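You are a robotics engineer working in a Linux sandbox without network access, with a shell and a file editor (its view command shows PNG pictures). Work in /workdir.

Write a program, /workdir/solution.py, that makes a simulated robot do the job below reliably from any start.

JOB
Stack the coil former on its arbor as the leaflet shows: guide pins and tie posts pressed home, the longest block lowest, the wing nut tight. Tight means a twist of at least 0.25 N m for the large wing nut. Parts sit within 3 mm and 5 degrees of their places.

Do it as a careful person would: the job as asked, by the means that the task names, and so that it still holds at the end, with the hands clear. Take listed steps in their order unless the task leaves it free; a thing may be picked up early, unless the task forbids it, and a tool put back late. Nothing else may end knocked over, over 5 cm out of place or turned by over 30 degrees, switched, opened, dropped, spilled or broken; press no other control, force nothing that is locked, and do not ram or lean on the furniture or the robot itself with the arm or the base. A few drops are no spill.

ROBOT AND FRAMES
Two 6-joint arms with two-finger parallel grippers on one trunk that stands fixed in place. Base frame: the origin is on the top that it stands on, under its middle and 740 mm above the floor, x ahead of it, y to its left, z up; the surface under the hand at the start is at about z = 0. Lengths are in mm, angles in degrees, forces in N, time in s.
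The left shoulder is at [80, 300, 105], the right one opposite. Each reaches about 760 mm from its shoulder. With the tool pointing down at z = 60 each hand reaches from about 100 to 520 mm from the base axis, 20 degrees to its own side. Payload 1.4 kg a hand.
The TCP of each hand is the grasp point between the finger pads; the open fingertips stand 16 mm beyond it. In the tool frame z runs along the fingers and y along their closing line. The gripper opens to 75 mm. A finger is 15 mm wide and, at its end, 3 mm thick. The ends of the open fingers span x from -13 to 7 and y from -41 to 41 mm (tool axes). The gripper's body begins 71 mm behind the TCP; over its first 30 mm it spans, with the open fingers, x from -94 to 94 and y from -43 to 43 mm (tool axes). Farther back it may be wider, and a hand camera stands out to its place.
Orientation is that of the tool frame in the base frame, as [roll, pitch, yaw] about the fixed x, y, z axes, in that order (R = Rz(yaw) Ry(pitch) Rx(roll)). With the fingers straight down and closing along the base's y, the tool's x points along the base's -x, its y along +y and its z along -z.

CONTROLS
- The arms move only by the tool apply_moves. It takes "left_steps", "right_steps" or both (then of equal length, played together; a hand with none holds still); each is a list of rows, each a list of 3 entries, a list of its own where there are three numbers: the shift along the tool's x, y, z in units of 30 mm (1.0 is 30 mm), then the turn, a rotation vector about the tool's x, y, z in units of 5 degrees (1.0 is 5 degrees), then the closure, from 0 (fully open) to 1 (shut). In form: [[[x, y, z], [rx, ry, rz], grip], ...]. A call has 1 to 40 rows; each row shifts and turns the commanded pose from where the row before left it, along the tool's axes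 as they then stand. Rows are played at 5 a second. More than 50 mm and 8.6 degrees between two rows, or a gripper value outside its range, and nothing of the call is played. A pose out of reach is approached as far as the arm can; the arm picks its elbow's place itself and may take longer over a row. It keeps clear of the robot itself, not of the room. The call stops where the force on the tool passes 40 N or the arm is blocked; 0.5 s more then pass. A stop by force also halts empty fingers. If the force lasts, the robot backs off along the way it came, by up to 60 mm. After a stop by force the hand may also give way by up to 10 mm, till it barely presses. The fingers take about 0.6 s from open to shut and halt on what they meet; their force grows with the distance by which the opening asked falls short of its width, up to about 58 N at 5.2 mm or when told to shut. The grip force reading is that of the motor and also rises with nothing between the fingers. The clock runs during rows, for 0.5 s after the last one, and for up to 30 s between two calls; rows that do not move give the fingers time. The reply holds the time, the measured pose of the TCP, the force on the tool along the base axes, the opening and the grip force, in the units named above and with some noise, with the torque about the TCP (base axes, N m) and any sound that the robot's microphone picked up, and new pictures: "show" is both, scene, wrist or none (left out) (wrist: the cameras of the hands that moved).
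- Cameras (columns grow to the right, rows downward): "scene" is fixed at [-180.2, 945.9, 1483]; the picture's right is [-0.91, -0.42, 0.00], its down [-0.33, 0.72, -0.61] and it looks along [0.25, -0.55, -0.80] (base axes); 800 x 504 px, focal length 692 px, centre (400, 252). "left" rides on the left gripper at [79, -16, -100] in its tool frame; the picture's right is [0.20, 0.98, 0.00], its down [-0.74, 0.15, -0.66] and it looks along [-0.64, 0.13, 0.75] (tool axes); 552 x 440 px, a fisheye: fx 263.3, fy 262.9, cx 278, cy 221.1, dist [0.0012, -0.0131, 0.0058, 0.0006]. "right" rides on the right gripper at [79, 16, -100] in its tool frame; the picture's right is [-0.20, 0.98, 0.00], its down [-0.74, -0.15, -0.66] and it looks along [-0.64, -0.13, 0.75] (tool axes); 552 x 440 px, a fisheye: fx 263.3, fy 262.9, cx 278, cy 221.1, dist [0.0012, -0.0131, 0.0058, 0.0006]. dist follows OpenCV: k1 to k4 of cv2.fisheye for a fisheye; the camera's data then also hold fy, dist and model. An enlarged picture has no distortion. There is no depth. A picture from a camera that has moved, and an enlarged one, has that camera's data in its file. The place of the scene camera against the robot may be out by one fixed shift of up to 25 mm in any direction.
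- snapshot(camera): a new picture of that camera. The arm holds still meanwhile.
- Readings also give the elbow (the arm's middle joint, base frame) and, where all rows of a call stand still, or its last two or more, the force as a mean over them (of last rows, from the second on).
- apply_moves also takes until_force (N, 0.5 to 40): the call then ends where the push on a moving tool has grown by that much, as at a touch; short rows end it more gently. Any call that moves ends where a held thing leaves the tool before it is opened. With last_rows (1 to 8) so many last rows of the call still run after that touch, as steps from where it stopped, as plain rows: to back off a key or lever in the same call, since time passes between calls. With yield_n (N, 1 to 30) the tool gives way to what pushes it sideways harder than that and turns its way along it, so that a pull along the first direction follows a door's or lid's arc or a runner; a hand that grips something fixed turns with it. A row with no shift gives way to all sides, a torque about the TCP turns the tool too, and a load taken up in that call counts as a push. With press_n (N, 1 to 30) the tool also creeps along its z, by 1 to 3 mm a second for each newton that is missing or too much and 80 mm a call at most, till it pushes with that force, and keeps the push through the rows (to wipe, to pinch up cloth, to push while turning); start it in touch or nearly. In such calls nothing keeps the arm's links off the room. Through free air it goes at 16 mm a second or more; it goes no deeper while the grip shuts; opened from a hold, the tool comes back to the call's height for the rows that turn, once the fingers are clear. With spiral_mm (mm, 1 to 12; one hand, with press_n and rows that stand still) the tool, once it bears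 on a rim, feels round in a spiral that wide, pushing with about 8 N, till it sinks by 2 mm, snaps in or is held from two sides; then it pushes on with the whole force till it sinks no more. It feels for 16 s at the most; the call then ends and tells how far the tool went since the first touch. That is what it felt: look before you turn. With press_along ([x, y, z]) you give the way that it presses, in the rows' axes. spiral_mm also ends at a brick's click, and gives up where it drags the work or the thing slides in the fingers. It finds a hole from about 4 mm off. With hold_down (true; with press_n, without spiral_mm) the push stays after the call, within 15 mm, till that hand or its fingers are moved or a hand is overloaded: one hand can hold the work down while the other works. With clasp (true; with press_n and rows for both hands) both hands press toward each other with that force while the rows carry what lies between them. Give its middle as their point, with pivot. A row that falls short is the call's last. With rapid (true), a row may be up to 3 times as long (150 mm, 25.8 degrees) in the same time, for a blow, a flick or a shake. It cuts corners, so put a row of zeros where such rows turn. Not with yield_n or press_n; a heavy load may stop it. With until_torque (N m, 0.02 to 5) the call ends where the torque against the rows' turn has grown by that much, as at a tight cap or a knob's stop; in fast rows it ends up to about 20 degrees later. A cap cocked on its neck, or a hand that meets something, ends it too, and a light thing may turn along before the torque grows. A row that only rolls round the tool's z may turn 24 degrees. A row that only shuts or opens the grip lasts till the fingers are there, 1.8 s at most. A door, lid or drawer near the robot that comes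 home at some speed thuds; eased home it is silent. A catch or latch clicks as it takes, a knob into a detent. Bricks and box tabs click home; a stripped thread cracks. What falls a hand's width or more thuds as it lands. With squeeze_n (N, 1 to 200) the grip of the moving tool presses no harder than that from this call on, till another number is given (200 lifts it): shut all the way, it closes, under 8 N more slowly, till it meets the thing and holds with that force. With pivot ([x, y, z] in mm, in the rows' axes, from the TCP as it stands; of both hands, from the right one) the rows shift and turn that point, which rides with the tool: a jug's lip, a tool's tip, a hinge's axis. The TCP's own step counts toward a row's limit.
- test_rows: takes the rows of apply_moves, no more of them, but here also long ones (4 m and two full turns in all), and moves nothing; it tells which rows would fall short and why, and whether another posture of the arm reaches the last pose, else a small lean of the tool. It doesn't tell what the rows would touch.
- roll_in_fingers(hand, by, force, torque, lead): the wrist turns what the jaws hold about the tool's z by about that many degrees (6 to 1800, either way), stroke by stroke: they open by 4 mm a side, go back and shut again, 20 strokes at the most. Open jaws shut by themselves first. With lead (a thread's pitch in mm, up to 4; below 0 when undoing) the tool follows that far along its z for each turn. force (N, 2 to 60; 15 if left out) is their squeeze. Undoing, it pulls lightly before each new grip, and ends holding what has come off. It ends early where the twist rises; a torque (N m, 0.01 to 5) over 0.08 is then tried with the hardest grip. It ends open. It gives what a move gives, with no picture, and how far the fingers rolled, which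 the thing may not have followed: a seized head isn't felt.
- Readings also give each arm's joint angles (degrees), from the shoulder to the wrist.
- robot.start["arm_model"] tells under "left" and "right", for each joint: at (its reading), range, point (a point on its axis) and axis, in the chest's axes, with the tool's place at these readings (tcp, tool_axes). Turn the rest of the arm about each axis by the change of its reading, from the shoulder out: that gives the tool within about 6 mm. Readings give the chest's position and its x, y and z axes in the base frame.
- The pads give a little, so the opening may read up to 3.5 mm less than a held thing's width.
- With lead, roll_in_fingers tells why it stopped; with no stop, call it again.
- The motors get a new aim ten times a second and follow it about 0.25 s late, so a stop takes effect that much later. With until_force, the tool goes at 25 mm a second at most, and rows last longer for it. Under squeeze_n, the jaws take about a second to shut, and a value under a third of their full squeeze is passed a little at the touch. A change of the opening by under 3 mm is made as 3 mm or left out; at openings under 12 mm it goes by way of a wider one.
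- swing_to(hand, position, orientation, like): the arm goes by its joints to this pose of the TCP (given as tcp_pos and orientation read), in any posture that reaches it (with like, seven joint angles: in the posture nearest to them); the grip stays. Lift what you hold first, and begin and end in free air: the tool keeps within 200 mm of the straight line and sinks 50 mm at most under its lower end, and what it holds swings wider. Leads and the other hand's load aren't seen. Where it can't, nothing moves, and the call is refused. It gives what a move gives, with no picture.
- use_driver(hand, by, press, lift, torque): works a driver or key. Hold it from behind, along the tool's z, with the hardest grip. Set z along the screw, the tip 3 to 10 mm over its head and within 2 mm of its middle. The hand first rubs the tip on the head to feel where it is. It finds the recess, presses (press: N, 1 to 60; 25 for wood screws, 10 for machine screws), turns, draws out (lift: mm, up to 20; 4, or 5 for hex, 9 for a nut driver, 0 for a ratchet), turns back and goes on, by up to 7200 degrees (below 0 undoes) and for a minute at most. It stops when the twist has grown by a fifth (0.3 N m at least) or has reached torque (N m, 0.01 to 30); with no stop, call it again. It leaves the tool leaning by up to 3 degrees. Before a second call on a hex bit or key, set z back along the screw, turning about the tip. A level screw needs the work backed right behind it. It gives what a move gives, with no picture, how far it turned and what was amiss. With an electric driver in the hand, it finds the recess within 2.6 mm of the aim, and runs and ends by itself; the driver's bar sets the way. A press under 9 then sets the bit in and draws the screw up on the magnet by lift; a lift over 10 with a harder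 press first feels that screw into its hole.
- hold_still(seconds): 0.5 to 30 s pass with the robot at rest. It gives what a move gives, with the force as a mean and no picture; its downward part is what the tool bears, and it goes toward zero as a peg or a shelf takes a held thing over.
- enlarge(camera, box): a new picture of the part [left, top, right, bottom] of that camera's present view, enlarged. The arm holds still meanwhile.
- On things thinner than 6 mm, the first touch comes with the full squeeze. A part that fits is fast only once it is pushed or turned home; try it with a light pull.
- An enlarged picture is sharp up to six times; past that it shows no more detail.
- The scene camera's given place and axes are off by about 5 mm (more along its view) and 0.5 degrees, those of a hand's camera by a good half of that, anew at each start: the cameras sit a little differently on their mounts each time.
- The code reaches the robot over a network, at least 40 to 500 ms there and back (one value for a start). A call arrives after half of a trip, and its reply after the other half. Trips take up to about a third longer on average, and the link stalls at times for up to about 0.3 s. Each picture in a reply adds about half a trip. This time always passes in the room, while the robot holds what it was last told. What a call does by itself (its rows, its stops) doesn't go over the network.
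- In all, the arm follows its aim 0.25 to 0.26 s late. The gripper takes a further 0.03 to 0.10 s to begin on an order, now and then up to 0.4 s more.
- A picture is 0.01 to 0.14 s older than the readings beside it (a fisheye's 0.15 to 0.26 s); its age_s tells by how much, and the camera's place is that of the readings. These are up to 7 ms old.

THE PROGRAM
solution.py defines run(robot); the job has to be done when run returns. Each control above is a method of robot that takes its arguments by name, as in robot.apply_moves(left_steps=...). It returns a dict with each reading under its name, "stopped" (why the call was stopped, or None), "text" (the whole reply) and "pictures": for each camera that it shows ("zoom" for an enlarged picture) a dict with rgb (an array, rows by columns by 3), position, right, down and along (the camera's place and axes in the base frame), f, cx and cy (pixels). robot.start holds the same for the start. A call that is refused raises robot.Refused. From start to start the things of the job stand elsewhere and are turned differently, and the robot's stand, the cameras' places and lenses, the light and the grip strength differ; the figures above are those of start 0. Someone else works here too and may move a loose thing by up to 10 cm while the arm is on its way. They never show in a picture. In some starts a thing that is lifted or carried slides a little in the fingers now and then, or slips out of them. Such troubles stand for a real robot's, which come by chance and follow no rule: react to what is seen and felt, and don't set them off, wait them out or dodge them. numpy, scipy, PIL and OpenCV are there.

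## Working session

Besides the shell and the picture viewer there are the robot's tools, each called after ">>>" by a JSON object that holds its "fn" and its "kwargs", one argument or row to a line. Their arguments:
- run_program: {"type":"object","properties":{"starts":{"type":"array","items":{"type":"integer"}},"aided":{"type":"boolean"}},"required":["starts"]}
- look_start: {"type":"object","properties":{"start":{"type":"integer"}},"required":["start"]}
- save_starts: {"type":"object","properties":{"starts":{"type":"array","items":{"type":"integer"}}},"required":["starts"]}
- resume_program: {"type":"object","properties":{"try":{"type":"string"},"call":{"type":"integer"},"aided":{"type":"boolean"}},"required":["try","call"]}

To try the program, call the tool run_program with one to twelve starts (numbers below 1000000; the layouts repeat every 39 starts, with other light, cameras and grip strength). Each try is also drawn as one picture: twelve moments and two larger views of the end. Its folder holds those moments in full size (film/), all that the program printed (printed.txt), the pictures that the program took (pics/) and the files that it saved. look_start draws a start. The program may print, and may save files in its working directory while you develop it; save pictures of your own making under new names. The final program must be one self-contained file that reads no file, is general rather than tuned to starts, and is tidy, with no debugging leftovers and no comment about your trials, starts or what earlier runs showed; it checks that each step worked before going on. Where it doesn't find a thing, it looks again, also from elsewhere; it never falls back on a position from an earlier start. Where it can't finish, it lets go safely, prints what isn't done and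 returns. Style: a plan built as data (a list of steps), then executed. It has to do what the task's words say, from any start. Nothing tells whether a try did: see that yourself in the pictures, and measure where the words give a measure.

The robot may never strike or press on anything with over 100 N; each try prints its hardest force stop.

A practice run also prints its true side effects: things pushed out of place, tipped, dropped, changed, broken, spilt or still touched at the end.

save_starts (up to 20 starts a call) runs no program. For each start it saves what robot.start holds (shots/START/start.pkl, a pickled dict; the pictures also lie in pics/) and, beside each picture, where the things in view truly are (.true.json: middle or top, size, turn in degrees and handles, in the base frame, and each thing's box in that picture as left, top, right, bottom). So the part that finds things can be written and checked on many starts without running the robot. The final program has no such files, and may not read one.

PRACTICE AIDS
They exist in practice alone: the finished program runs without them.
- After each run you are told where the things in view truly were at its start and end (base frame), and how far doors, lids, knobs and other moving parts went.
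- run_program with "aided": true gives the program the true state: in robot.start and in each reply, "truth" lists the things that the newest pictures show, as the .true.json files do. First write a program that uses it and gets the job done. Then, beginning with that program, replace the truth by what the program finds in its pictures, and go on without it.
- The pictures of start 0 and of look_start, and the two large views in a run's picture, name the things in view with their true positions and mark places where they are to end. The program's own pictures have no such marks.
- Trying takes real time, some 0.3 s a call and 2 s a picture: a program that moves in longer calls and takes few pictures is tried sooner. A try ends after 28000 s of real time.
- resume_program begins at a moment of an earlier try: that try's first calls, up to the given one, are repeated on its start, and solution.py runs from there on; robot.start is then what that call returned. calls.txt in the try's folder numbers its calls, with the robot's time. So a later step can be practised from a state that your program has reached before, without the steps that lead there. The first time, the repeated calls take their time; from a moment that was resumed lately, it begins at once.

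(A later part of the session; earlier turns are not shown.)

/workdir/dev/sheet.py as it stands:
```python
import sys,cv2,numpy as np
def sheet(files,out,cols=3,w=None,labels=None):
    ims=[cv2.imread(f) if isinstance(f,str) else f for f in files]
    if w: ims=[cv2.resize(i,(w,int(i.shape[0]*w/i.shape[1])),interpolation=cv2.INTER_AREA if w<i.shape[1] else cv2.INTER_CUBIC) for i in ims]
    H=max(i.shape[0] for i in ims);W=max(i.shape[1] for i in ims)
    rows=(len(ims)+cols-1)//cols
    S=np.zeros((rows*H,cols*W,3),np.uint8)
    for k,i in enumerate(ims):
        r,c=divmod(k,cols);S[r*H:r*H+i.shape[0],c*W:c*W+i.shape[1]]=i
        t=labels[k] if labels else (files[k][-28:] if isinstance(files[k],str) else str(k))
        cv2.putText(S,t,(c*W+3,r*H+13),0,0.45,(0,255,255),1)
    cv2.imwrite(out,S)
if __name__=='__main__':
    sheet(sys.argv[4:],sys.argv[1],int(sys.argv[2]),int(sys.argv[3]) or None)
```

```bash
cd /workdir; cat src/60_space.py src/65_search.py src/70_world.py
```

```text
# ---------------------------------------------------------------------------------------------- room to move in

MARGIN = 16.0                           # kept from everything while travelling
REST = np.array([0, -35, 105, 75, 90, 0.0])             # joint angles of an arm that waits


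class Space:
    """What one hand has to keep clear of, with the other arm as it stands or at the given joint angles."""

    def __init__(self, world, hand, without=(), others=None, floor=None):
        self.hand, self.bench = hand, world.bench
        self.floor = world.floor if floor is None else floor
        other = world.other(hand)
        others = other.joints if others is None else others
        self.points = np.vstack([carry(pose, shape.cloud) for shape, pose, _ in world.bodies(without)]
                                + [carry(other.model.tool(others), other.shape.cloud)])
        self.tall = self.points[self.points[:, Z] > 28][::3]
        self.balls = np.vstack([arm_balls(others, other.side), where(shift(-15, 0, np.arange(30, 800, 40))),
                                where(shift(60, 300 * other.side, np.arange(20, 240, 40)))])
        self.column = where(shift(60, 300 * hand.side, np.arange(20, 140, 40)))

    def clearance(self, joints, opening, load=None):
        """The smallest gap round the arm at these joint angles; a load is (shape, pose in the tool frame)."""
        hand = self.hand
        tool = hand.model.tool(joints)
        shape = gripper(round(opening), hand.side)
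        corners = carry(tool, shape.corners)
        arm = arm_balls(joints, hand.side)
        balls = np.vstack([self.balls, self.column, arm[:4]])
        lowest = (corners[:, Z] + np.where(shape.corners[:, Z] > 0, 7, -2)).min()      # fingertips may go lowest
        gaps = [lowest - self.floor, arm[:, Z].min() - ARM_RADIUS - self.floor,
                self.bench[1, X] - corners[:, X].max(),
                min(corners[:, Y].min(), arm[:, Y].min() - ARM_RADIUS) - self.bench[0, Y],
                cdist(arm, self.tall).min(initial=999) - ARM_RADIUS, cdist(arm, self.balls).min() - 2 * ARM_RADIUS - 10]
        for body, pose in [(shape, tool)] + ([(load[0], tool @ load[1])] if load else []):
            back = inverse(pose)
            near = self.points[norm(self.points - carry(pose, body.middle)) < body.radius + 30]
            gaps += [body.distance(carry(back, near)).min(initial=99), body.distance(carry(back, balls)).min() - 55]
        if load:
            gaps.append(carry(tool @ load[1], load[0].corners)[:, Z].min())
        return min(gaps)

    def route(self, goal):
        """Joint angles to go through on the way to the goal: the shortest free way over a few lifted postures."""
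        hand = self.hand
        load = hand.held and (hand.held.kind.shape, hand.hold)
        random = np.random.default_rng(0)
        lifts = np.array([[0, -5, 0, 0, 0, 0], [0, -8, -5, 0, 0, 0], [0, -20, 5, 0, 0, 0], [0, -20, -15, 0, 0, 0],
                          [0, -35, 5, 0, 0, 0]])
        scattered = (hand.joints + random.uniform(0, 1, (60, 6)) * (goal - hand.joints)
                     + random.normal([0, -18, -5, 0, 0, 0], [15, 12, 15, 15, 10, 15], (60, 6)))
        nodes = np.vstack([hand.joints + lifts, goal + lifts, scattered])
        nodes = np.vstack([hand.joints, goal, nodes[leeway(nodes) > 3]])
        ends = [(where(forward(end, hand.side)), self.clearance(end, hand.opening, load)) for end in nodes[:2]]

        def is_free(joints):
            tip = where(forward(joints, hand.side))
            need = min([MARGIN] + [gap - 1 + 0.2 * norm(tip - place) for place, gap in ends])
            return self.clearance(joints, hand.opening, load) >= need

        def is_open(a, b):
            count = math.ceil(strides(forward(np.linspace(a, b, 5), hand.side)).sum() / 15)
            return all(is_free(a + (b - a) * part) for part in random.permutation(np.linspace(0, 1, count + 1)))

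        lengths, checked = cdist(nodes, nodes) + 10, set()
        while True:
            distance, after = dijkstra(lengths, indices=1, return_predecessors=True)
            if np.isinf(distance[0]):
                raise Setback(f"the {hand.name} arm finds no free way")
            way = [0]
            while way[-1] != 1:
                way.append(after[way[-1]])
            for a, b in zip(way, way[1:]):
                if (a, b) not in checked and not is_open(nodes[a], nodes[b]):
                    blocked = slice(None) if b > 1 and not is_free(nodes[b]) else a
                    lengths[blocked, b] = lengths[b, blocked] = np.inf
                    break
                checked.add((a, b))
            else:
                return nodes[way[1:]]

    def vantage(self, target, distances, cost, blockers=()):
        """Joint angles from which the camera has the target in plain view.

        cost(joints, sight) rates the candidates; sight is the direction from the camera to the target.
        """
        hand = self.hand
        heading, lean, roll, aside, distance = grid(np.arange(0, 360, 15), np.arange(-30, 91, 10), (-25, 0, 25),
                                                    (-15, 0, 15), distances)
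        tools, lens = tool_pose(heading, lean, roll), hand.model.lens()
        sight = (tools @ lens @ turn(Y, aside) @ turn(X, 22))[:, :3, Z]
        eyes = target - distance[:, None] * sight
        tools = shift(*(eyes - where(tools @ lens)).T) @ tools
        joints = hand.model.joints(tools)
        lowest = (tools[:, Z, :3] @ hand.shape.corners.T).min(1) + tools[:, Z, 3]
        possible = np.flatnonzero((leeway(joints) > 5) & (lowest > self.floor + MARGIN))
        for shape, pose, grow in blockers:
            back = inverse(pose)
            possible = possible[~shape.hides(carry(back, target), carry(back, eyes[possible]), grow)]
        for n in possible[np.argsort((cost(joints, sight) + abs(aside) / 5)[possible])][:1500]:
            if self.clearance(joints[n], hand.opening) > MARGIN + 4:
                return joints[n]
        raise Setback(f"the {hand.name} arm finds no place to look from")

    def best_way(self, tools, rises, opening, bonus=0.0):
        """Of these tool poses, the one with the most room at each of the rises above it; as (rating, index)."""
        joints = self.hand.model.joints(shift(z=rises)[:, None] @ tools)
        room = leeway(joints).min(0)
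        ratings = np.where(room > 3, np.minimum(room, 15) + bonus, -np.inf)
        best = (-np.inf, None)
        for n in np.argsort(-ratings):
            if ratings[n] <= best[0]:
                break
            gap = 8.0
            for posture in joints[:, n]:
                gap = min(gap, self.clearance(posture, opening)) if gap >= 2 else gap
            if gap >= 2 and ratings[n] + 3 * (gap - 8) > best[0]:
                best = (ratings[n] + 3 * (gap - 8), n)
        return best


# --------------------------------------------------------------------------------------------- finding things

LYING = (6, 6, 1, 0.7, 0.7, 8)          # how far a thing that lies on the table may be from a guess


def tint_of(kind, colours):
    return TINTS[kind.tint](*np.moveaxis(colours + 8, -1, 0))


def looks_like(kind, view, pose, blockers):
    """How much of its tint the picture has where a thing of this kind would be."""
    shape = kind.shape
    points = shape.cloud[~shape.hides(carry(inverse(pose), view.eye), shape.cloud, -0.3)]
    points = carry(pose, points)
    points = points[view.shows(points, blockers)]
    return np.median(tint_of(kind, view.sample(view.image, view.pixels(points)[None]))) if len(points) else 0.0


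@functools.lru_cache(maxsize=None)
def footprints(kind, cell):
    """Filters that answer to the kind's outline on a map with cells of this size, for a ring of turns."""
    half = int((kind.shape.radius + 14) / cell)
    filters = {}
    for yaw in range(0, 180, 15):
        inside = np.zeros((2 * half + 1,) * 2, np.uint8)
        for hull in kind.shape.hulls:
            corners = carry(turn(Z, yaw) @ kind.rests[0], hull.points)[:, :2] / cell + half
            cv2.fillConvexPoly(inside, cv2.convexHull(corners.round().astype(np.int32)), 1)
        away = cv2.distanceTransform(1 - inside, cv2.DIST_L2, 3) * cell
        around = (away > 4) & (away < 13)
        filters[yaw] = np.float32(inside / inside.sum() - around / around.sum())
    return filters


def blobs(kind, view, cover, height, bench):
    """Places and turns at which a map of the table at this height shows the kind's colour and outline."""
    cell = 2.5
    x, y = np.meshgrid(*(np.arange(max(view.eye[axis] - 400, low), min(view.eye[axis] + 400, high), cell)
                         for axis, (low, high) in enumerate(bench.T)))
    points = np.stack([x, y, np.full(x.shape, height)], -1)
    pixels = view.pixels(points)
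    usable = view.frames(points) & (unit(view.eye - points)[..., Z] > 0.4) & (view.sample(cover, pixels) < 0.1)
    tints = np.float32(tint_of(kind, view.sample(view.image, pixels)).clip(0, 1) * usable)
    filters = footprints(kind, cell)
    answers = np.array([cv2.filter2D(tints, -1, kernel, borderType=cv2.BORDER_CONSTANT) for kernel in filters.values()])
    best = answers.max(0) * usable
    while best.max() > 0.2:
        at = np.unravel_index(best.argmax(), best.shape)
        yield x[at], y[at], list(filters)[answers[(slice(None), *at)].argmax()]
        best[np.hypot(x - x[at], y - y[at]) < 0.8 * kind.shape.radius] = 0


def best_fit(kind, view, guesses, reach, spread, blockers, tries=3):
    """The best supported fit that starts from one of the guesses, which are poses on the table."""
    fits = [Fit(np.eye(4), 0.0, 0.0)]
    for pose in view.align(kind.shape, guesses, reach, blockers)[:tries]:
        middle = carry(pose, kind.shape.middle)
        level = carry(min(guesses, key=lambda guess: abs(guess - pose)[:3, :3].sum()), kind.shape.middle)[Z]
        slide = (middle - view.eye) * (level - middle[Z]) / (middle - view.eye)[Z]
        fits.append(fit(kind.shape, shift(*slide) @ pose, shift(*middle + slide), spread, [view], blockers))
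    return max(fits, key=lambda found: found.support)


def guesses_at(kind, x, y, yaw):
    turns = range(0, 360, 15) if kind is NUT else [half + off for half in range(0, kind.period, 180) for off in (-7, 0, 7)]
    return [shift(x, y) @ turn(Z, yaw + by) @ rest for rest in kind.rests for by in turns]


def search(kind, view, blockers, bench, count, spread=LYING):
    """Fits for the likeliest places of this kind in the view; at most so many places are tried."""
    top = carry(kind.rests[0], kind.shape.hulls[0].points)[:, Z].max()
    height = top if kind.rests[0][Z, Z] > 0.9 else top / 2
    for x, y, yaw in itertools.islice(blobs(kind, view, view.cover(blockers), height, bench), count):
        yield best_fit(kind, view, guesses_at(kind, x, y, yaw), 12, spread, blockers)


# ------------------------------------------------------------------------------------------------------- world

UNSEEN = Kind("unseen", Shape([box((280, 430), (-260, 260), (110, BASE_TOP + SHAFT)),     # arbor and leaflet
                               box((530, 570), (-450, 450), (110, 260))], step=20, spacing=20))


def steepness(sight):
    return np.degrees(np.arcsin(-sight[..., Z]))


class World:
    """The two hands and all that is known about the table."""

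    def __init__(self, robot):
        self.hands = [Hand(robot, "left"), Hand(robot, "right")]
        self.arbor = Thing(ARBOR)
        self.things = [self.arbor, Thing(UNSEEN, np.eye(4))]
        self.things += [Thing(kind) for kind, count in LOOSE.items() for _ in range(count)]
        self.bench = np.array([(-60.0, -420.0), (680.0, 420.0)])
        self.floor = 120.0              # the hands stay above this until the table has been looked over
        self.calibration = Calibration(self.hands, self.arbor)

    def other(self, hand):
        return self.hands[hand is self.hands[0]]

    def all(self, kind):
        return [thing for thing in self.things if thing.kind is kind]

    def lost(self, kind):
        return [thing for thing in self.all(kind) if thing.pose is None]

    def bodies(self, without=()):
        """All that stands or lies somewhere, as (shape, pose, allowance)."""
        held = [hand.held for hand in self.hands]
        bodies = [(thing.kind.shape, thing.pose, 0.3 if thing.placed or thing is self.arbor else 2.0)
                  for thing in self.things if thing.pose is not None and thing not in (*without, *held)]
        return bodies + ([] if self.arbor.pose is None else [(SOCKET.shape, self.arbor.pose, -0.5)])

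    def blockers(self, *without):
        """All that may hide something from a camera."""
        loads = [(hand.held.kind.shape, hand.load, 1.5) for hand in self.hands
                 if hand.held not in (None, *without)]
        return self.bodies(without) + loads + [(gripper(round(hand.opening)), hand.pose, 1.0) for hand in self.hands]

    def go(self, hand, joints, without=()):
        if abs(joints - hand.joints).max() > 2:
            hand.follow(Space(self, hand, without).route(joints), CARRY if hand.held else TRAVEL)

    def look_at(self, hand, target, distances, cost, blockers=()):
        self.go(hand, Space(self, hand).vantage(np.asarray(target, float), distances, cost, blockers))
        return View(hand, hand.picture())

    def closeup(self, hand, point, span):
        """An enlarged view of about so many mm round a point."""
        whole = View(hand, hand.first_picture)
        half = np.clip(span / 2 / norm(point - whole.eye) * whole.picture["f"], 46, 150)
        centre = np.clip(whole.pixels(point), half, np.array(whole.image.shape[1::-1]) - half)
        return View(hand, hand.picture(np.concatenate([centre - half, centre + half]).round().astype(int).tolist()))

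    # -- getting to know the arms

    def sight_fingers(self, view):
        """Learn from the open fingers how the camera sits on its mount."""
        shape = Shape(fingers(view.hand.opening, 2), step=2)
        guesses = [shift(*view.pose[:3, Z] * depth) @ view.tool for depth in range(-8, 9, 2)]
        found = max((fit(shape, view.tool, view.pose, ArmModel.SPREAD[9:15], [view], None, guess=guess)
                     for guess in view.align(shape, guesses, 6, None)[:3]), key=lambda found: found.support)
        if found.support > 0.3:
            self.calibration.add(view, found, of_arbor=False)

    def sight_arbor(self, view, start, doubt, blockers=()):
        """Fit the arbor in the camera's frame; the camera's place and aim are in doubt by so many degrees."""
        tilts = np.linspace(-doubt, doubt, 5 if doubt > 2 else 3 if doubt > 0.5 else 1) * (doubt > 0.5)
        guesses = [start @ turn(X, a) @ turn(Y, b) @ turn(Z, c) for a in tilts for b in tilts for c in tilts[::2]]
        spread = doubt * np.array([4, 4, 4, 1, 1, 1])
        return max((fit(ARBOR.shape, start, view.pose, spread, [view], blockers, guess=guess)
                    for guess in view.align(ARBOR.shape, guesses, 2 + 7 * doubt, blockers)[:6]),
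                   key=lambda found: found.support, default=Fit(start, 0.0, 0.0))

    def find_arbor(self, hand):
        for y in (0, 130, -130, 260, -260, 60, -60):
            view = self.look_at(hand, (360, y, 80), (330, 370, 410, 450),
                                lambda joints, sight: abs(steepness(sight) - 48) + 0.1 * norm(joints - REST))
            for rough in search(ARBOR, view, [], self.bench, 5, (20, 20, 15, 4, 4, 6)):
                if rough.support > 0.4:
                    level = shift(*where(rough.pose)[:2], BASE_TOP) @ turn(Z, yaw_of(rough.pose) % 180)
                    found = self.sight_arbor(view, level, 5)
                    if found.support > 0.72 and found.seen > 0.6:
                        self.arbor.pose = level
                        self.calibration.add(view, found)
                        self.calibration.solve(4)
                        return view
        raise Setback("the arbor was not found")

    def calibrate(self, hand, views):
        """Look at the arbor from postures as unlike as can be, and correct the arm's model by what is seen."""
        def cost(joints, sight):
            unlike = cdist(joints * weights, np.array([REST] + [view.joints for view in views]) * weights).min(1)
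            return np.maximum(abs(steepness(sight) - 42) - 17, 0) * 5 - unlike

        weights = np.array([1, 1, 0.8, 0.6, 0.8, 0.4])
        for _ in range(12):
            self.bench = BENCH + where(self.arbor.pose)[:2]
            views.append(self.look_at(hand, carry(self.arbor.pose, (0, 0, 45)), (230, 280, 330), cost))
            known = sum(of_arbor for _, of_arbor, *_ in self.calibration.sightings[hand])
            found = self.sight_arbor(views[-1], self.arbor.pose, (6, 4, 3, 2, 1.5, 1)[min(known, 5)])
            if found.support > 0.7:
                self.calibration.add(views[-1], found)
                self.sight_fingers(views[-1])
                self.calibration.solve(3)
                if known >= 6:
                    return views
        raise Setback(f"the {hand.name} camera does not make out the arbor")

    def get_ready(self):
        """Calibrate both arms, and find the leaflet, which leans back behind the arbor."""
        left, right = self.hands
        for hand in self.hands:
            hand.anchor()
            self.sight_fingers(View(hand, hand.first_picture))
        self.go(right, REST)
        views = self.calibrate(left, [self.find_arbor(left)])
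        self.go(left, REST)
        views += self.calibrate(right, [])
        self.things.remove(self.all(UNSEEN)[0])
        for view in views:
            view.pose = view.hand.model.camera(view.joints)
        starts = [shift(*where(self.arbor.pose)[:2]) @ shift(x, y) @ turn(Y, 30)
                  for x in (170, 190, 210) for y in range(-100, 101, 25)]
        fits = [fit(LEAFLET.shape, start, shift(*where(start)), (20, 20, 1, 0.3, 1, 5), views, self.bodies(),
                    (12, 10, 7, 4, 2)) for start in starts]
        self.things.append(Thing(LEAFLET, max(fits, key=lambda found: found.support).pose))

    # -- finding the loose things

    def locate(self, kind, pose, view, blockers, spread=LYING):
        """The pose of a thing that should be near this pose, if the view bears that out."""
        middle = shift(*carry(pose, kind.shape.middle))
        guesses = [middle @ turn(Z, by) @ inverse(middle) @ pose for by in (-4, 0, 4)]
        if kind is NUT:
            guesses += guesses_at(kind, *where(middle)[:2], 0)
        found = best_fit(kind, view, guesses, 6, spread, blockers, 6 if kind is NUT else 2)
        if found.support > 0.55 and found.seen > 0.5 and looks_like(kind, view, found.pose, blockers) > 0.2:
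            return found
        return None

    def locate_pin(self, pose, view, blockers):
        """Likewise for a pin that stands in its block, where it may lean a little."""
        neck = pose @ shift(z=20)
        guesses = [neck @ turn(X, a) @ turn(Y, b) @ shift(z=-20) for a in (-2.5, 0, 2.5) for b in (-2.5, 0, 2.5)]
        found = max((fit(PIN.shape, pose, neck, (1.5, 1.5, 1, 2.5, 2.5, 0.01), [view], blockers, guess=guess)
                     for guess in view.align(PIN.shape, guesses, 3, blockers)[:3]),
                    key=lambda found: found.support, default=Fit(pose, 0.0, 0.0))
        return found if found.support > 0.55 else None

    def spot(self, kind, view):
        """Give lost things of this kind a place where the view, and a closer one, show them."""
        hand = view.hand
        for rough in search(kind, view, self.blockers(), self.bench, len(self.lost(kind)) + 2):
            blockers = self.blockers()
            middle = carry(rough.pose, kind.shape.middle)
            if (not self.lost(kind) or rough.support < 0.4 or rough.seen < 0.6
                    or looks_like(kind, view, rough.pose, blockers) < 0.2
                    or min(shape.distance(carry(inverse(pose), [middle]))[0] for shape, pose, _ in blockers) < 3):
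                continue
            if kind.shape.radius < 30 or rough.support < 0.8:
                found = self.locate(kind, rough.pose, self.closeup(hand, middle, 200), blockers)
            else:
                found = rough
            if found:
                self.lost(kind)[0].pose = found.pose
                if kind is PLATE and found.pose[Z, 3] > 7:
                    self.things.append(Thing(RIBS, found.pose))

    def spot_pins(self, view):
        """Give lost pins a place where they stand in their block."""
        block = self.all(PIN_BLOCK)[0].pose
        for x in (-25, 25):
            pose = block @ shift(x, 0, 5)
            taken = any(pin.pose is not None and norm(where(pin.pose) - where(pose)) < 10 for pin in self.all(PIN))
            blockers = self.blockers()
            if self.lost(PIN) and not taken and view.shows(carry(pose, [(0, 0, 40), (0, 0, 108)]), blockers).all():
                found = self.locate_pin(pose, self.closeup(view.hand, carry(pose, (0, 0, 65)), 180), blockers)
                if found:
                    self.lost(PIN)[0].pose = found.pose

    def survey(self, near):
        """Look the table over, from this point outward, until every loose thing has been found."""
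        x, y = grid(*(np.arange(low + 30, high - 20, 40) for low, high in self.bench.T))
        cells = np.column_stack([x, y, np.full(len(x), 10)])
        reach = np.min([norm(cells - arm_base(side)) for side in (1, -1)], 0)
        cells = cells[(reach > 90) & (reach < 680) & (cells[:, X] > 20)]
        for steep in (62, 50, 72):
            unseen = np.ones(len(cells), bool)
            while unseen.any():
                crowd = (cdist(cells, cells[unseen]) < 170).sum(1)
                best = np.argmax(np.where(unseen, np.sqrt(crowd) - norm(cells - near) / 90, -np.inf))
                hand = self.hands[int(cells[best, Y] < 0)]
                unseen &= norm(cells - cells[best]) > 60
                try:
                    self.go(self.other(hand), REST)
                    view = self.look_at(hand, cells[best], (260, 300, 340, 380, 420), lambda joints, sight: (
                        abs(steepness(sight) - steep) + 0.1 * norm(joints - hand.joints)))
                except Setback:
                    continue
                for kind in LOOSE:
                    if kind is PIN and not self.lost(PIN_BLOCK):
                        self.spot_pins(view)
                    if self.lost(kind) and (kind is not PIN or self.floor < 120):
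                        self.spot(kind, view)
                if not any(self.lost(kind) for kind in LOOSE):
                    self.floor = 10.0
                    return
                ring = cells[:, None] + [(40, 0, 0), (-40, 0, 0), (0, 40, 0), (0, -40, 0)]
                clear = view.shows(ring.reshape(-1, 3), []).reshape(-1, 4).all(1)
                unseen &= ~(clear & (unit(view.eye - cells)[:, Z] > 0.65))
        if not self.lost(PIN_BLOCK):
            self.floor = 10.0
```

```bash
cd /workdir; cat src/75_grasps.py src/80_handling.py; cat dev/e9.py dev/dbg.py dev/harness.py dev/build.sh
```

```text
# ----------------------------------------------------------------------------------------------- choosing grips

ABOVE = 40.0                            # a hand looks at a thing from so far above its grip


@dataclass
class Step:
    """One part and its seat.  Heights are those of the part's foot above the arbor's base."""
    action: object
    kind: Kind
    x: float                            # along the base
    rim: float                          # where it first meets the arbor
    free: float                         # at or below which it may be let go
    home: float                         # where it ends


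@dataclass
class Grasp:
    rating: float
    hand: Hand = None
    thing: Thing = None
    grip: np.ndarray = None             # the tool in the thing's frame


@dataclass
class Placing:
    rating: float
    seat: np.ndarray = None             # the thing's pose at height zero
    low: float = None                   # how far down the hand can take it


def spins(kind):
    return turn(Z, np.arange(0, 360, kind.spin))


def ajar(kind, by):
    return min(kind.width + by, OPEN)


def plan_placing(space, arbor, step, grip):
    """How a hand with this grip best puts the part on the arbor."""
    seats = arbor @ shift(step.x) @ spins(step.kind)
    opening = ajar(step.kind, 8)
    rating, n = space.best_way(seats @ grip, np.linspace(step.free, step.rim + 10, 4), opening)
    if n is None:
        return Placing(rating)
    low = step.free
    for height in np.arange(step.home, step.free, 3)[::-1]:
        joints = space.hand.model.joints(shift(z=height) @ seats[n] @ grip)
        if leeway(joints) < 3 or space.clearance(joints, opening) < 4:
            break
        low = height
    return Placing(rating - 0.3 * (low - step.home), seats[n], low)


def plan_picking(space, thing, grip):
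    """How a hand best takes this grip on a thing."""
    kind = thing.kind
    grips = spins(kind) @ grip
    tools = thing.pose @ grips
    fingers_open = gripper(round(ajar(kind, 14)))
    fits = np.array([fingers_open.distance(carry(inverse(each), kind.shape.cloud)).min() > 1.5 for each in grips])
    level = np.where(fits & (abs(tools[:, Z, Y]) < 0.3), -30 * abs(tools[:, Z, Y]), -np.inf)
    rating, n = space.best_way(tools, np.linspace(0, ABOVE, 4), ajar(kind, 20), level)
    return Grasp(rating, space.hand, thing, None if n is None else grips[n])


def plan_regrasp(world, hand, step):
    """A free place on the table where this hand can lay its load, so that it can be taken with a better grip."""
    thing, kind = hand.held, hand.held.kind
    tilt = turn(Z, -yaw_of(thing.pose, Z if kind.period == 360 else X)) @ shift(*-where(thing.pose)) @ thing.pose
    x, y, yaw = grid(np.arange(120, 521, 40), np.arange(-480, 481, 40), np.arange(0, 360, 30))
    spots = shift(x, y) @ turn(Z, yaw) @ resting(kind.shape, tilt)
    here = Space(world, hand, others=REST, floor=0)
    outline = here.points[here.points[:, Z] < 60][::3, :2]
    gaps = cdist(where(spots[::12])[:, :2], outline).min(1).repeat(12) - kind.shape.radius
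    spots = spots[(gaps > 15) & (y > world.bench[0, Y] + 120)]
    rises = np.linspace(0, ABOVE, 3)
    room = leeway(hand.model.joints(shift(z=rises)[:, None] @ spots @ inverse(hand.hold))).min(0)
    bonus = np.where(room > 5, np.minimum(room, 15) - norm(where(spots) - where(world.arbor.pose)) / 100, -np.inf)
    spaces = {taker: Space(world, taker, others=REST, floor=0) for taker in world.hands}
    ends = [(plan_placing(spaces[taker], world.arbor.pose, step, grip).rating, taker, grip)
            for taker in world.hands for grip in kind.grips]
    for rating, taker, grip in sorted(ends, key=lambda end: -end[0]):
        grips = spins(kind) @ grip
        grip = grips[np.argmin((tilt @ grips)[:, Z, Z] + abs(tilt @ grips)[:, Z, Y])]
        for _ in range(8 if np.isfinite(rating) else 0):
            rating, n = spaces[taker].best_way(spots @ grip, rises, ajar(kind, 20), bonus)
            if n is None:
                break
            if here.best_way(spots[[n]] @ inverse(hand.hold), rises, ajar(kind, 14))[1] is not None:
                return spots[n]
            bonus[n] = -np.inf
    raise Setback(f"there is no place to take the {kind.name} anew")


# ---------------------------------------------------------------------------------------------------- handling

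IN_HAND = (2, 0.7, 2, 1, 4, 1)          # how far a held thing may be from where it was, in the tool frame


class Handler(World):
    """Takes parts up and brings them to the arbor."""

    def choose(self, step):
        """The best grip on a part for this step; one that also suits the arbor if there is any."""
        things = [thing for thing in self.all(step.kind) if thing.pose is not None and not thing.placed]
        options = []
        for hand in self.hands:
            space = Space(self, hand, things, REST, 0)
            options += [(max(plan_placing(space, self.arbor.pose, step, grip).rating, -100), hand, grip)
                        for grip in step.kind.grips]
        spaces = {(hand, thing): Space(self, hand, [thing], REST, 0) for hand in self.hands for thing in things}
        best = Grasp(-np.inf)
        for rating, hand, grip in sorted(options, key=lambda option: -option[0]):
            for thing in things if rating + 15 > best.rating else ():
                grasp = plan_picking(spaces[hand, thing], thing, grip)
                grasp.rating += rating
                best = max(best, grasp, key=lambda grasp: grasp.rating)
        if best.hand is None:
            raise Setback(f"no {step.kind.name} lies where it can be gripped")
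        return best

    def look_again(self, hand, thing):
        """Bring a loose thing's pose up to date from close by; it is lost if it isn't there."""
        view, blockers = self.closeup(hand, thing.middle, 170), self.blockers(thing)
        if thing.kind is PIN and thing.pose[Z, Z] > 0.9:
            found = self.locate_pin(thing.pose, view, blockers)
        else:
            found = self.locate(thing.kind, thing.pose, view, blockers, (4, 4, 1.5, 1, 1, 6))
        if not found:
            self.mislay(thing)
            raise Setback(f"the {thing.kind.name} is no longer where it was")
        thing.pose = found.pose

    def mislay(self, thing):
        self.last_seen, thing.pose = thing.middle, None

    def pick(self, grasp):
        hand, thing, kind = grasp.hand, grasp.thing, grasp.thing.kind
        self.go(self.other(hand), REST)
        hand.grip(ajar(kind, 30))
        planned = thing.pose @ grasp.grip
        self.go(hand, hand.model.joints(shift(z=ABOVE) @ planned))
        self.look_again(hand, thing)
        grips = spins(kind) @ grasp.grip
        grip = grips[np.argmin(abs(thing.pose @ grips - planned)[:, :3, :3].sum((1, 2)))]
        tool = thing.pose @ grip
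        if strides(np.array([planned, tool]))[0] > 40 or norm(where(tool) - where(planned)) > 10:
            raise Setback(f"the {kind.name} lies otherwise than it did")
        hand.closure = 1 - ajar(kind, 16) / OPEN
        hand.line(shift(z=14) @ tool)
        for _ in range(2):
            hand.line(tool, CREEP)
            if norm(where(hand.pose) - where(tool)) < 1.5:
                break
        hand.grip(0)
        if not kind.width - 4.5 < hand.opening < kind.width + 2:
            hand.grip(ajar(kind, 16))
            hand.line(shift(z=ABOVE) @ tool)
            raise Setback(f"the fingers did not close well on the {kind.name}")
        hand.held, hand.hold = thing, inverse(grip)
        hand.line(shift(z=ABOVE) @ hand.pose)
        self.sight_load(hand)

    def check_grip(self, hand):
        thing = hand.held
        if hand.opening < thing.kind.width - 4.5:
            thing.pose, hand.held = hand.load, None
            self.mislay(thing)
            raise Setback(f"the {thing.kind.name} slipped out of the fingers")

    def true_view(self, hand, point, span):
        """An enlarged view whose pose is corrected by what it shows of the arbor."""
        view = self.closeup(hand, point, span)
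        found = self.sight_arbor(view, self.arbor.pose, 0.25, self.blockers(self.arbor))
        if found.support > 0.5:
            view.pose = self.arbor.pose @ inverse(found.pose) @ view.pose
        return view

    def sight_load(self, hand, watched=False):
        """See how the thing sits in the fingers; with the other hand watching, against the arbor."""
        self.check_grip(hand)
        kind, start = hand.held.kind, hand.load
        middle = carry(start, kind.shape.middle)
        views = [self.true_view(each, middle, 150) for each in self.hands] if watched else [self.closeup(hand, middle, 150)]
        blockers, fits = self.blockers(hand.held), []
        for slack in (1, 4):
            guesses = [hand.pose @ shift(x * slack, 0, z * slack) @ turn(Y, by * slack) @ hand.hold
                       for x, z in ((0, 0), (2, 0), (-2, 0), (0, 2), (0, -2)) for by in (0, -2.5, 2.5, -5, 5)]
            fits += [fit(kind.shape, start, hand.pose, np.multiply(IN_HAND, [slack, 1, slack, 1, slack, 1]), views,
                         blockers, guess=guess) for guess in views[0].align(kind.shape, guesses, 2 * slack, blockers)[:4]]
            found = max(fits, key=lambda found: found.support, default=None)
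            if found and found.support > 0.55:
                hand.hold = inverse(hand.pose) @ found.pose
                return
        raise Setback(f"the {kind.name} does not show well in the fingers")

    def let_go(self, hand, rise=ABOVE):
        thing = hand.held
        thing.pose, hand.held = hand.load, None
        hand.grip(ajar(thing.kind, 9))
        hand.line(shift(z=rise) @ hand.pose)

    def put_down(self, hand, pose):
        thing, tool = hand.held, pose @ inverse(hand.hold)
        self.go(hand, hand.model.joints(shift(z=ABOVE) @ tool))
        self.check_grip(hand)
        hand.line(shift(z=8) @ tool)
        hand.line(shift(z=-2) @ tool, CREEP, free=False)
        self.let_go(hand)
        thing.pose = pose
        self.look_again(hand, thing)

    def fetch(self, step):
        """Get the step's part into a hand that can seat it; returns the hand and how."""
        for _ in range(7):
            hand = next((hand for hand in self.hands if hand.held), None)
            if hand is None:
                self.pick(self.choose(step))
                continue
            placing = plan_placing(Space(self, hand, (), REST, 0), self.arbor.pose, step, inverse(hand.hold))
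            if placing.seat is not None:
                return hand, placing
            self.put_down(hand, plan_regrasp(self, hand, step))
        raise Setback(f"the {step.kind.name} was not got into a good grip")

    def hover(self, hand, step, seat):
        """Bring the load to just above its seat."""
        joints = hand.model.joints(shift(z=step.rim + np.array([25, 18, 10])) @ seat @ inverse(hand.hold))
        self.go(self.other(hand), REST)
        self.go(hand, joints[np.argmax(np.minimum(leeway(joints), 3))])
        self.check_grip(hand)

    def watch(self, hand, target):
        """Put the other hand's camera where it sees the target from another side than this hand's does."""
        watcher = self.other(hand)
        own = unit(target - where(hand.model.camera(hand.joints)))
        blockers = self.bodies([hand.held]) + [(hand.shape, shift(z=-drop) @ hand.pose, 4) for drop in (0, 15, 30)]
        blockers = [body for body in blockers if body[0].distance(carry(inverse(body[1]), [target]))[0] > body[2]]
        watcher.grip(OPEN)
        lowered = hand.model.joints(shift(z=-15) @ hand.pose)
        self.go(watcher, Space(self, watcher, others=lowered).vantage(target, (170, 210, 250, 300), lambda joints, sight: (
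            abs(steepness(sight) - 30) + 60 * abs(sight @ own) + 0.05 * norm(joints - watcher.joints)), blockers))



def rel(w,h): return untwist(inverse(w.seat)@h.load)
def run(robot):
    w=Handler(robot);w.get_ready();w.survey(where(w.arbor.pose));mark(w,'surveyed')
    step=Step(0,PIN,-20,0,-12,-12)
    h,p=w.fetch(step);w.seat=p.seat;mark(w,'held')
    w.hover(h,step,p.seat);w.watch(h,carry(p.seat,(0,0,10)));w.sight_load(h,True);print(h.joints.round(),rel(w,h))
    aim=lambda z:shift(z=z)@p.seat@inverse(h.hold)
    h.line(aim(7));h.line(aim(3),CREEP);w.sight_load(h,True);print(rel(w,h));mark(w,'hover')
    h.line(aim(-6),CREEP,False);print('down',rel(w,h),h.force);w.sight_load(h,True);print(rel(w,h))
    for F in(2,4,7,10,14,18,22,26):
        r=rel(w,h)
        if norm(r[:2])>2 or r[2]>-.7 and F>4: break
        h.push(aim(max(r[2]-2,-12)),(0,0,-F),where(p.seat));print(F,rel(w,h),h.force)
    w.sight_load(h,True);print(rel(w,h))
    h.push(h.pose,(0,0,0),where(p.seat));print(0,rel(w,h),h.force);w.let_go(h);w.closeup(w.other(h),carry(p.seat,(0,0,50)),150);mark(w,'end')

# ---- dev tracing
def _wrap(cls,name,after):
    f=getattr(cls,name)
    def g(s,*a,**k):
        r=f(s,*a,**k);after(s,r,*a,**k);return r
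    setattr(cls,name,g)
def _lean(g): return round(float(np.degrees(np.arccos(-g[2,2]))*np.sign(-g[2,0] or 1)))
_wrap(Handler,'choose',lambda s,r,st:print('choose',st.kind.name,r.hand.name,round(r.rating),'lean',_lean(r.grip),where(r.grip).round(),'at',r.thing.middle.round()))
_fit=fit;LAST=[]
def fit(*a,**k):
    F=_fit(*a,**k);LAST.append(F);return F
_sl=Handler.sight_load
def _sight_load(s,h,*a,**k):
    old=h.hold;LAST.clear()
    try: _sl(s,h,*a,**k)
    finally: print('load',np.round(max([F.support for F in LAST[-4:]],default=0),2),untwist(h.hold@inverse(old)),'w',h.opening)
Handler.sight_load=_sight_load
def save_world(w,name='world.pkl'):
    pickle.dump(dict(things=[(t.kind.name,t.pose) for t in w.things],placed=[t.placed for t in w.things],errors=[h.model.errors for h in w.hands],
      sightings=[w.calibration.sightings[h] for h in w.hands],floor=w.floor,bench=w.bench,
      hands=[dict(aim=h.aim,joints=h.joints,trail=h.trail,closure=h.closure,balance=h.balance,mount=h.model.mount,hold=h.hold,held=h.held and w.things.index(h.held),first=h.first_picture) for h in w.hands]),open(name,'wb'))
def load_world(cls,robot,path):
    D=pickle.load(open(path,'rb'));K={k.name:k for k in globals().values() if isinstance(k,Kind)}
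    st=dict(robot.start);st['pictures']={n:d['first'] for n,d in zip(('left','right'),D['hands'])};robot.start=st
    w=cls(robot);w.things=[Thing(K[k],p,pl) for (k,p),pl in zip(D['things'],D['placed'])];w.arbor=w.calibration.arbor=w.things[0];w.floor=D['floor'];w.bench=D['bench']
    for h,d,e,s in zip(w.hands,D['hands'],D['errors'],D['sightings']):
        h.model.errors=e;h.model.mount=d['mount'];w.calibration.sightings[h]=s;h.held=d['held'] and w.things[d['held']]
        for k in('aim','joints','trail','closure','balance','hold'): setattr(h,k,d[k])
    return w
def mark(w,tag):
    n=len(REC.log)-1;save_world(w,f'state_{tag}.pkl');save_world(w);print('MARK',tag)

# ---- dev harness (not part of the final program)
import pickle, time, traceback, builtins
np.set_printoptions(precision=2, suppress=True, linewidth=200)
class Recorder:
    def __init__(s, robot):
        s._r = robot; s.Refused = robot.Refused; s.start = robot.start; s.log = [('start', {}, s.slim(robot.start))]; s.t = robot.start['t']
    def slim(s, r):
        r = dict(r); r['pictures'] = {k: {a: b for a, b in p.items() if a != 'rgb'} for k, p in (r.get('pictures') or {}).items()}
        return r
    def __getattr__(s, name):
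        def call(**k):
            try: r = getattr(s._r, name)(**k)
            except s.Refused as e:
                s.log.append((name, k, 'REFUSED ' + str(e))); print('REFUSED', name, e); raise
            s.log.append((name, k, s.slim(r))); s.t = r.get('t', s.t)
            if r.get('stopped'): print('STOPPED', r['stopped'])
            return r
        return call
NOTES = []
def print(*a):
    NOTES.append('%d %.0fs ' % (len(REC.log) - 1, REC.t) + ' '.join(str(x) for x in a))
_run = run
def run(robot):
    global REC
    REC = Recorder(robot); t0 = time.time(); c0 = time.process_time()
    try: _run(REC)
    except Exception: print(traceback.format_exc()); builtins.print('CRASH')
    finally:
        pickle.dump(REC.log, open('log.pkl', 'wb'))
        open('notes.txt', 'w').write('\n'.join(NOTES) + '\n')
        builtins.print(NOTES[-1][-160:] if NOTES else '', '| wall', round(time.time() - t0), 'cpu', round(time.process_time() - c0))
#!/bin/bash
# build.sh [extra dev files...]  -> solution.py with the harness ; build.sh final -> clean
cd /workdir
if [ "$1" = final ]; then cat src/[0-9]*.py > solution.py; else cat src/[0-9]*.py "$@" dev/harness.py > solution.py; fi
python3 -m py_compile solution.py && wc -l solution.py
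```

```bash
cd /workdir; cat dev/lib.py dev/fake.py; cat runs/014_start134/notes.txt; ls runs/014_start134 runs/014_start134/pics | head -80
```

```text
"""load all src modules into one namespace"""
import glob,sys,pickle,json,os,re,time
sys.path.insert(0,'/workdir/dev')
from sheet import sheet
for _f in sorted(glob.glob('/workdir/src/[0-9]*.py')):
    exec(compile(open(_f).read(),_f,'exec'))
if os.path.exists('/workdir/tmp/s.png'): os.remove('/workdir/tmp/s.png')
np.set_printoptions(precision=2,suppress=True,linewidth=200)
@functools.lru_cache(maxsize=4)
def load_log(run):
    L=pickle.load(open(f'/workdir/runs/{run}/log.pkl','rb'))
    files=sorted(glob.glob(f'/workdir/runs/{run}/pics/*.png'),key=lambda f:int(os.path.basename(f).split('_')[0]))
    for k,p in L[0][2]['pictures'].items(): p['file']=f'/workdir/runs/{run}/pics/000_{k}.png'
    files=[f for f in files if not os.path.basename(f).startswith('000_')]
    ps=[p for nm,a,r in L[1:] if not isinstance(r,str) for p in r['pictures'].values()]
    for p,f in zip(ps[::-1],files[::-1]): p['file']=f
    return L
def with_rgb(run,n,r):
    r=dict(r);r['pictures']={k:dict(p,rgb=cv2.imread(p['file'])[:,:,::-1].copy()) for k,p in r['pictures'].items()};return r
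class Replay:
    class Refused(Exception): pass
    class End(BaseException): pass
    def __init__(s,run,until=None):
        s.run=run;s.log=load_log(run);s.n=0;s.start=with_rgb(run,0,s.log[0][2]);s.until=until or len(s.log)-1;s.t=0
    def __getattr__(s,name):
        def call(**k):
            if s.n>=s.until: raise s.End('end of log')
            s.n+=1;nm,args,r=s.log[s.n]
            if nm!=name: raise s.End(f'call {s.n}: {name} but log has {nm}')
            if isinstance(r,str): raise s.Refused(r)
            s.t=r.get('t',s.t);return with_rgb(s.run,s.n,r)
        return call
def truths(run):
    out={}
    for nm,a,r in load_log(run):
        if isinstance(r,str): continue
        tr=r.get('truth') or []
        for l in (tr.values() if isinstance(tr,dict) else [tr]):
            for t in l:
                c=np.array(t['centre'])
                if not any(norm(c-np.array(o['centre']))<4 for o in out.setdefault(t['name'],[])): out[t['name']].append(t)
    return out
def survey_views(run):
    """Hands and views of a logged run (uncalibrated)"""
    R=Replay(run);H={n:Hand(R,n) for n in('left','right')};V=[]
    for n,(nm,a,r) in enumerate(R.log):
        if nm=='apply_moves' or nm=='swing_to':
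            h=H[a['hand'] if nm=='swing_to' else 'left' if 'left_steps' in a else 'right']
            if nm=='swing_to': h.aim=backward(h.reading,h.side)
            else:
                T=forward(h.aim,h.side)
                for s,w,g in a[h.name+'_steps']: T=T@twist(np.r_[np.array(s)*30,np.array(w)*5])
                h.aim=backward(T,h.side)
            if not isinstance(r,str): h.take(r)
        elif nm in('snapshot','enlarge'):
            V.append(View(H[a['camera']],list(with_rgb(run,n,r)['pictures'].values())[0]));V[-1].n=n
    return H,V
def draw(view,items,k=1,blockers=(),crop=None):
    """items: (shape,pose[,bgr])"""
    im=cv2.resize(view.picture['rgb'][:,:,::-1],None,fx=k,fy=k,interpolation=cv2.INTER_CUBIC)
    for it in items:
        for u in (view.expect(it[0],it[1],blockers)[1]+.5)*k-.5:
            cv2.circle(im,(int(u[0]*16),int(u[1]*16)),10 if k<2 else 14,it[2] if len(it)>2 else (255,0,255),-1,cv2.LINE_AA,4)
    if crop is not None:
        c=view.pixels(np.asarray(crop[0],float));im=cv2.getRectSubPix(im,(crop[1],crop[1]),tuple(float(x) for x in c*k))
    return im
def calibrated(st,run='011'):
    D=pickle.load(open(f'/workdir/tmp/cal_{st}.pkl','rb'));w=World(Replay(f'{run}_start{st}'));w.arbor.pose=D['arbor'];V=[]
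    for h in w.hands: h.model.errors=D['errors'][h.name]
    for d in D['views']:
        h=w.hands[d['hand']=='right'];h.joints=d['joints'];V.append(View(h,d['picture']))
    return w,V
def ray(view,px):
    p=view.picture;d=(np.array(px,float)-[p['cx'],p['cy']])/[p['f'],p.get('fy',p['f'])]
    if p.get('model')=='fisheye':
        r=norm(d);a=r
        for _ in range(8): a=r/np.polyval([*p['dist'][::-1],1],a*a)
        d=np.r_[d/r*np.sin(a),np.cos(a)]
    else: d=unit(np.r_[d,1])
    return view.pose[:3,:3]@d
def on_plane(view,px,z):
    d=ray(view,px);return view.eye+d*(z-view.eye[2])/d[2]
def triangulate(obs):
    A=[];b=[]
    for v,px in obs:
        d=ray(v,px);P=np.eye(3)-np.outer(d,d);A.append(P);b.append(P@v.eye)
    return np.linalg.lstsq(np.vstack(A),np.concatenate(b),rcond=None)[0]
def run_views(run,ns=None):
    """views of a logged run with its final calibration, by call number; things from world.pkl"""
    D=pickle.load(open(f'/workdir/runs/{run}/world.pkl','rb'));R=Replay(run);H={n:Hand(R,n) for n in('left','right')};V={}
    for h,e in zip(H.values(),D['errors']): h.model.errors=e
    for n,(nm,a,r) in enumerate(R.log):
        if nm in('apply_moves','swing_to'):
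            h=H[a['hand'] if nm=='swing_to' else 'left' if 'left_steps' in a else 'right']
            if nm=='swing_to': h.aim=backward(h.reading,h.side)
            else:
                T=forward(h.aim,h.side)
                for s,w,g in a[h.name+'_steps']: T=T@twist(np.r_[np.array(s)*30,np.array(w)*5])
                h.aim=backward(T,h.side)
            if not isinstance(r,str): h.take(r)
        elif nm in('snapshot','enlarge') and (ns is None or n in ns):
            V[n]=View(H[a['camera']],list(with_rgb(run,n,r)['pictures'].values())[0])
    return V,D['things']
def truth_world(n):
    """a World from the saved truth; the arbor's place is only guessed"""
    w=World(Fake(n));T=[]
    for f in glob.glob(f'/workdir/shots/{n}/pics/*.true.json'):
        for t in json.load(open(f))['things']:
            if not any(o['name']==t['name'] and norm(np.subtract(o['centre'],t['centre']))<4 for o in T): T.append(t)
    K={'cheek':PLATE,'red':RED,'yellow':YELLOW,'green':GREEN,'blue':BLUE,'white':WHITE,'guide':PIN,'brass':POST,'large':NUT}
    w.things.remove(w.all(UNSEEN)[0]);w.floor=10.
    for t in T:
        k=K.get(t['name'].split()[0]);c=t['centre']
        if k is None or not w.lost(k): continue
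        P=shift(c[0],c[1])@turn(Z,t['yaw']-90*(k in(NUT,POST)))@k.rests[int(k is NUT and t['tilt']<95)]
        w.lost(k)[0].pose=shift(c[0],c[1],5) if k is PIN else P
        if k is PLATE: w.things.append(Thing(RIBS,P))
    a,b=[where(t.pose) for t in w.all(PIN)];w.all(PIN_BLOCK)[0].pose=shift(*((a+b)/2)[:2])@turn(Z,np.degrees(np.arctan2(*(a-b)[1::-1])))
    c=np.mean([where(t.pose) for t in w.all(PLATE)],0);pts=np.vstack([carry(P,s.cloud) for s,P,_ in w.bodies()])
    def gap(x,y): return min(ARBOR.shape.distance(carry(inverse(shift(x,y,10)@turn(Z,90)),pts*[1,1,0])).min(),POST_BLOCK.shape.distance(carry(inverse(shift(x-105,y-55)@turn(Z,90)),pts*[1,1,0])).min(),20)-abs(y-c[1]+295)*.05-abs(x-385)*.05
    x,y=max(((x,y) for x in(285,335,385) for y in c[1]-np.arange(250,345,10)),key=lambda p:gap(*p))
    w.arbor.pose=shift(x,y,BASE_TOP)@turn(Z,90);w.all(POST_BLOCK)[0].pose=shift(x-105,y-55)@turn(Z,90);w.bench=BENCH+[x,y]
    w.things.append(Thing(LEAFLET,shift(x+192,y)@turn(Y,30)))
    return w
"""kinematic stand-in for the robot: checks rows, no pictures"""
class Fake:
    class Refused(Exception): pass
    def __init__(s,n):
        s.start=pickle.load(open(f'/workdir/shots/{n}/start.pkl','rb'));s.r=dict(s.start);s.t=0;s.T={}
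        for h in('left','right'):
            T=shift(*s.r[h+'_tcp_pos']);T[:3,:3]=Rotation.from_euler('xyz',s.r[h+'_orientation'],degrees=True).as_matrix();s.T[h]=T
    def rep(s):
        for h,T in s.T.items():
            s.r[h+'_tcp_pos']=where(T).copy();s.r[h+'_orientation']=Rotation.from_matrix(T[:3,:3]).as_euler('xyz',degrees=True)
        s.r.update(stopped=None,t=s.t);return s.r
    def swing_to(s,**k): return s.rep()
    def apply_moves(s,**k):
        for h in s.T:
            for a,b,g in k.get(h+'_steps',[]):
                assert norm(np.array(a))*30<50 and norm(np.array(b))*5<8.6
                s.T[h]=s.T[h]@twist(np.r_[np.array(a)*30,np.array(b)*5]);s.t+=.2;s.r[h+'_grip_width']=75*(1-g)
        s.t+=.7;return s.rep()
    def snapshot(s,camera): return s.start
52 125s MARK surveyed
52 125s choose guide pin right 30 lean 70 [-12.  -7.  93.] at [ 454. -173.   56.]
62 145s load 0.91 [-0.33 -0.17  1.24  0.08 -2.91  0.04] w 4.7
62 145s MARK held
67 154s load 0.78 [-1.25  0.1  -1.23 -0.22  1.97  0.51] w 4.7
67 154s [ 23.   8. 105.  22.  31. -43.] [-3.71 -2.69 23.98 -0.54  2.09 -0.21]
71 159s load 0.78 [-0.14 -0.22  0.1   0.16  0.03  0.02] w 4.7
71 159s [ 0.64  0.62  3.94 -0.04 -0.01 -0.09]
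71 159s MARK hover
72 162s down [ 0.65  1.89 -1.48  0.25 -0.44  0.35] [-0.42 -1.37  2.78]
74 162s load 0.8 [-0.06 -0.83 -0.88  0.36  0.12  0.25] w 4.7
74 162s [ 0.19  0.73 -1.14  0.29 -0.29 -0.09]
75 164s 2 [ 0.05  0.39 -1.07  0.36 -0.42 -0.15] [-0.35 -0.69  2.42]
76 165s 4 [-0.73 -0.17 -2.62  0.24 -0.13 -0.26] [-0.82  0.78  2.54]
77 167s 7 [-0.93 -0.87 -5.21 -0.13  0.1  -0.36] [-0.21  0.85  5.53]
78 168s 10 [-1.33 -0.58 -7.04 -0.04  0.29 -0.48] [0.46 0.42 9.07]
79 169s 14 [ -3.32  -0.17 -13.11   0.18   1.09  -0.46] [ 0.46  0.11 12.13]
81 169s load 0.76 [-3.64 -0.32  0.55  0.38 -0.69 -0.58] w 4.7
81 169s [-0.04  0.06 -9.77 -0.06  0.15 -0.6 ]
82 172s 0 [ 2.48 -1.85 -6.09 -0.21 -0.82 -0.4 ] [-0.68 -0.89  2.42]
85 176s MARK end
runs/014_start134:
calls.txt
film
film.png
log.pkl
notes.txt
pics
printed.txt
solution.py
state_end.pkl
state_held.pkl
state_hover.pkl
state_surveyed.pkl
world.pkl

runs/014_start134/pics:
000_left.json
000_left.png
000_right.json
000_right.png
000_scene.json
000_scene.png
006_left.json
006_left.png
009_left.json
009_left.png
012_left.json
012_left.png
015_left.json
015_left.png
017_left.json
017_left.png
020_left.json
020_left.png
022_left.json
022_left.png
026_right.json
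026_right.png
029_right.json
029_right.png
031_right.json
031_right.png
034_right.json
034_right.png
037_right.json
037_right.png
039_right.json
039_right.png
042_right.json
042_right.png
046_left.json
046_left.png
047_zoom.json
047_zoom.png
048_zoom.json
048_zoom.png
049_zoom.json
049_zoom.png
050_zoom.json
050_zoom.png
052_zoom.json
052_zoom.png
053_zoom.json
053_zoom.png
057_right.json
057_right.png
058_zoom.json
058_zoom.png
059_zoom.json
059_zoom.png
060_zoom.json
060_zoom.png
063_right.json
063_right.png
067_left.json
067_left.png
072_zoom.json
072_zoom.png
079_zoom.json
079_zoom.png
```

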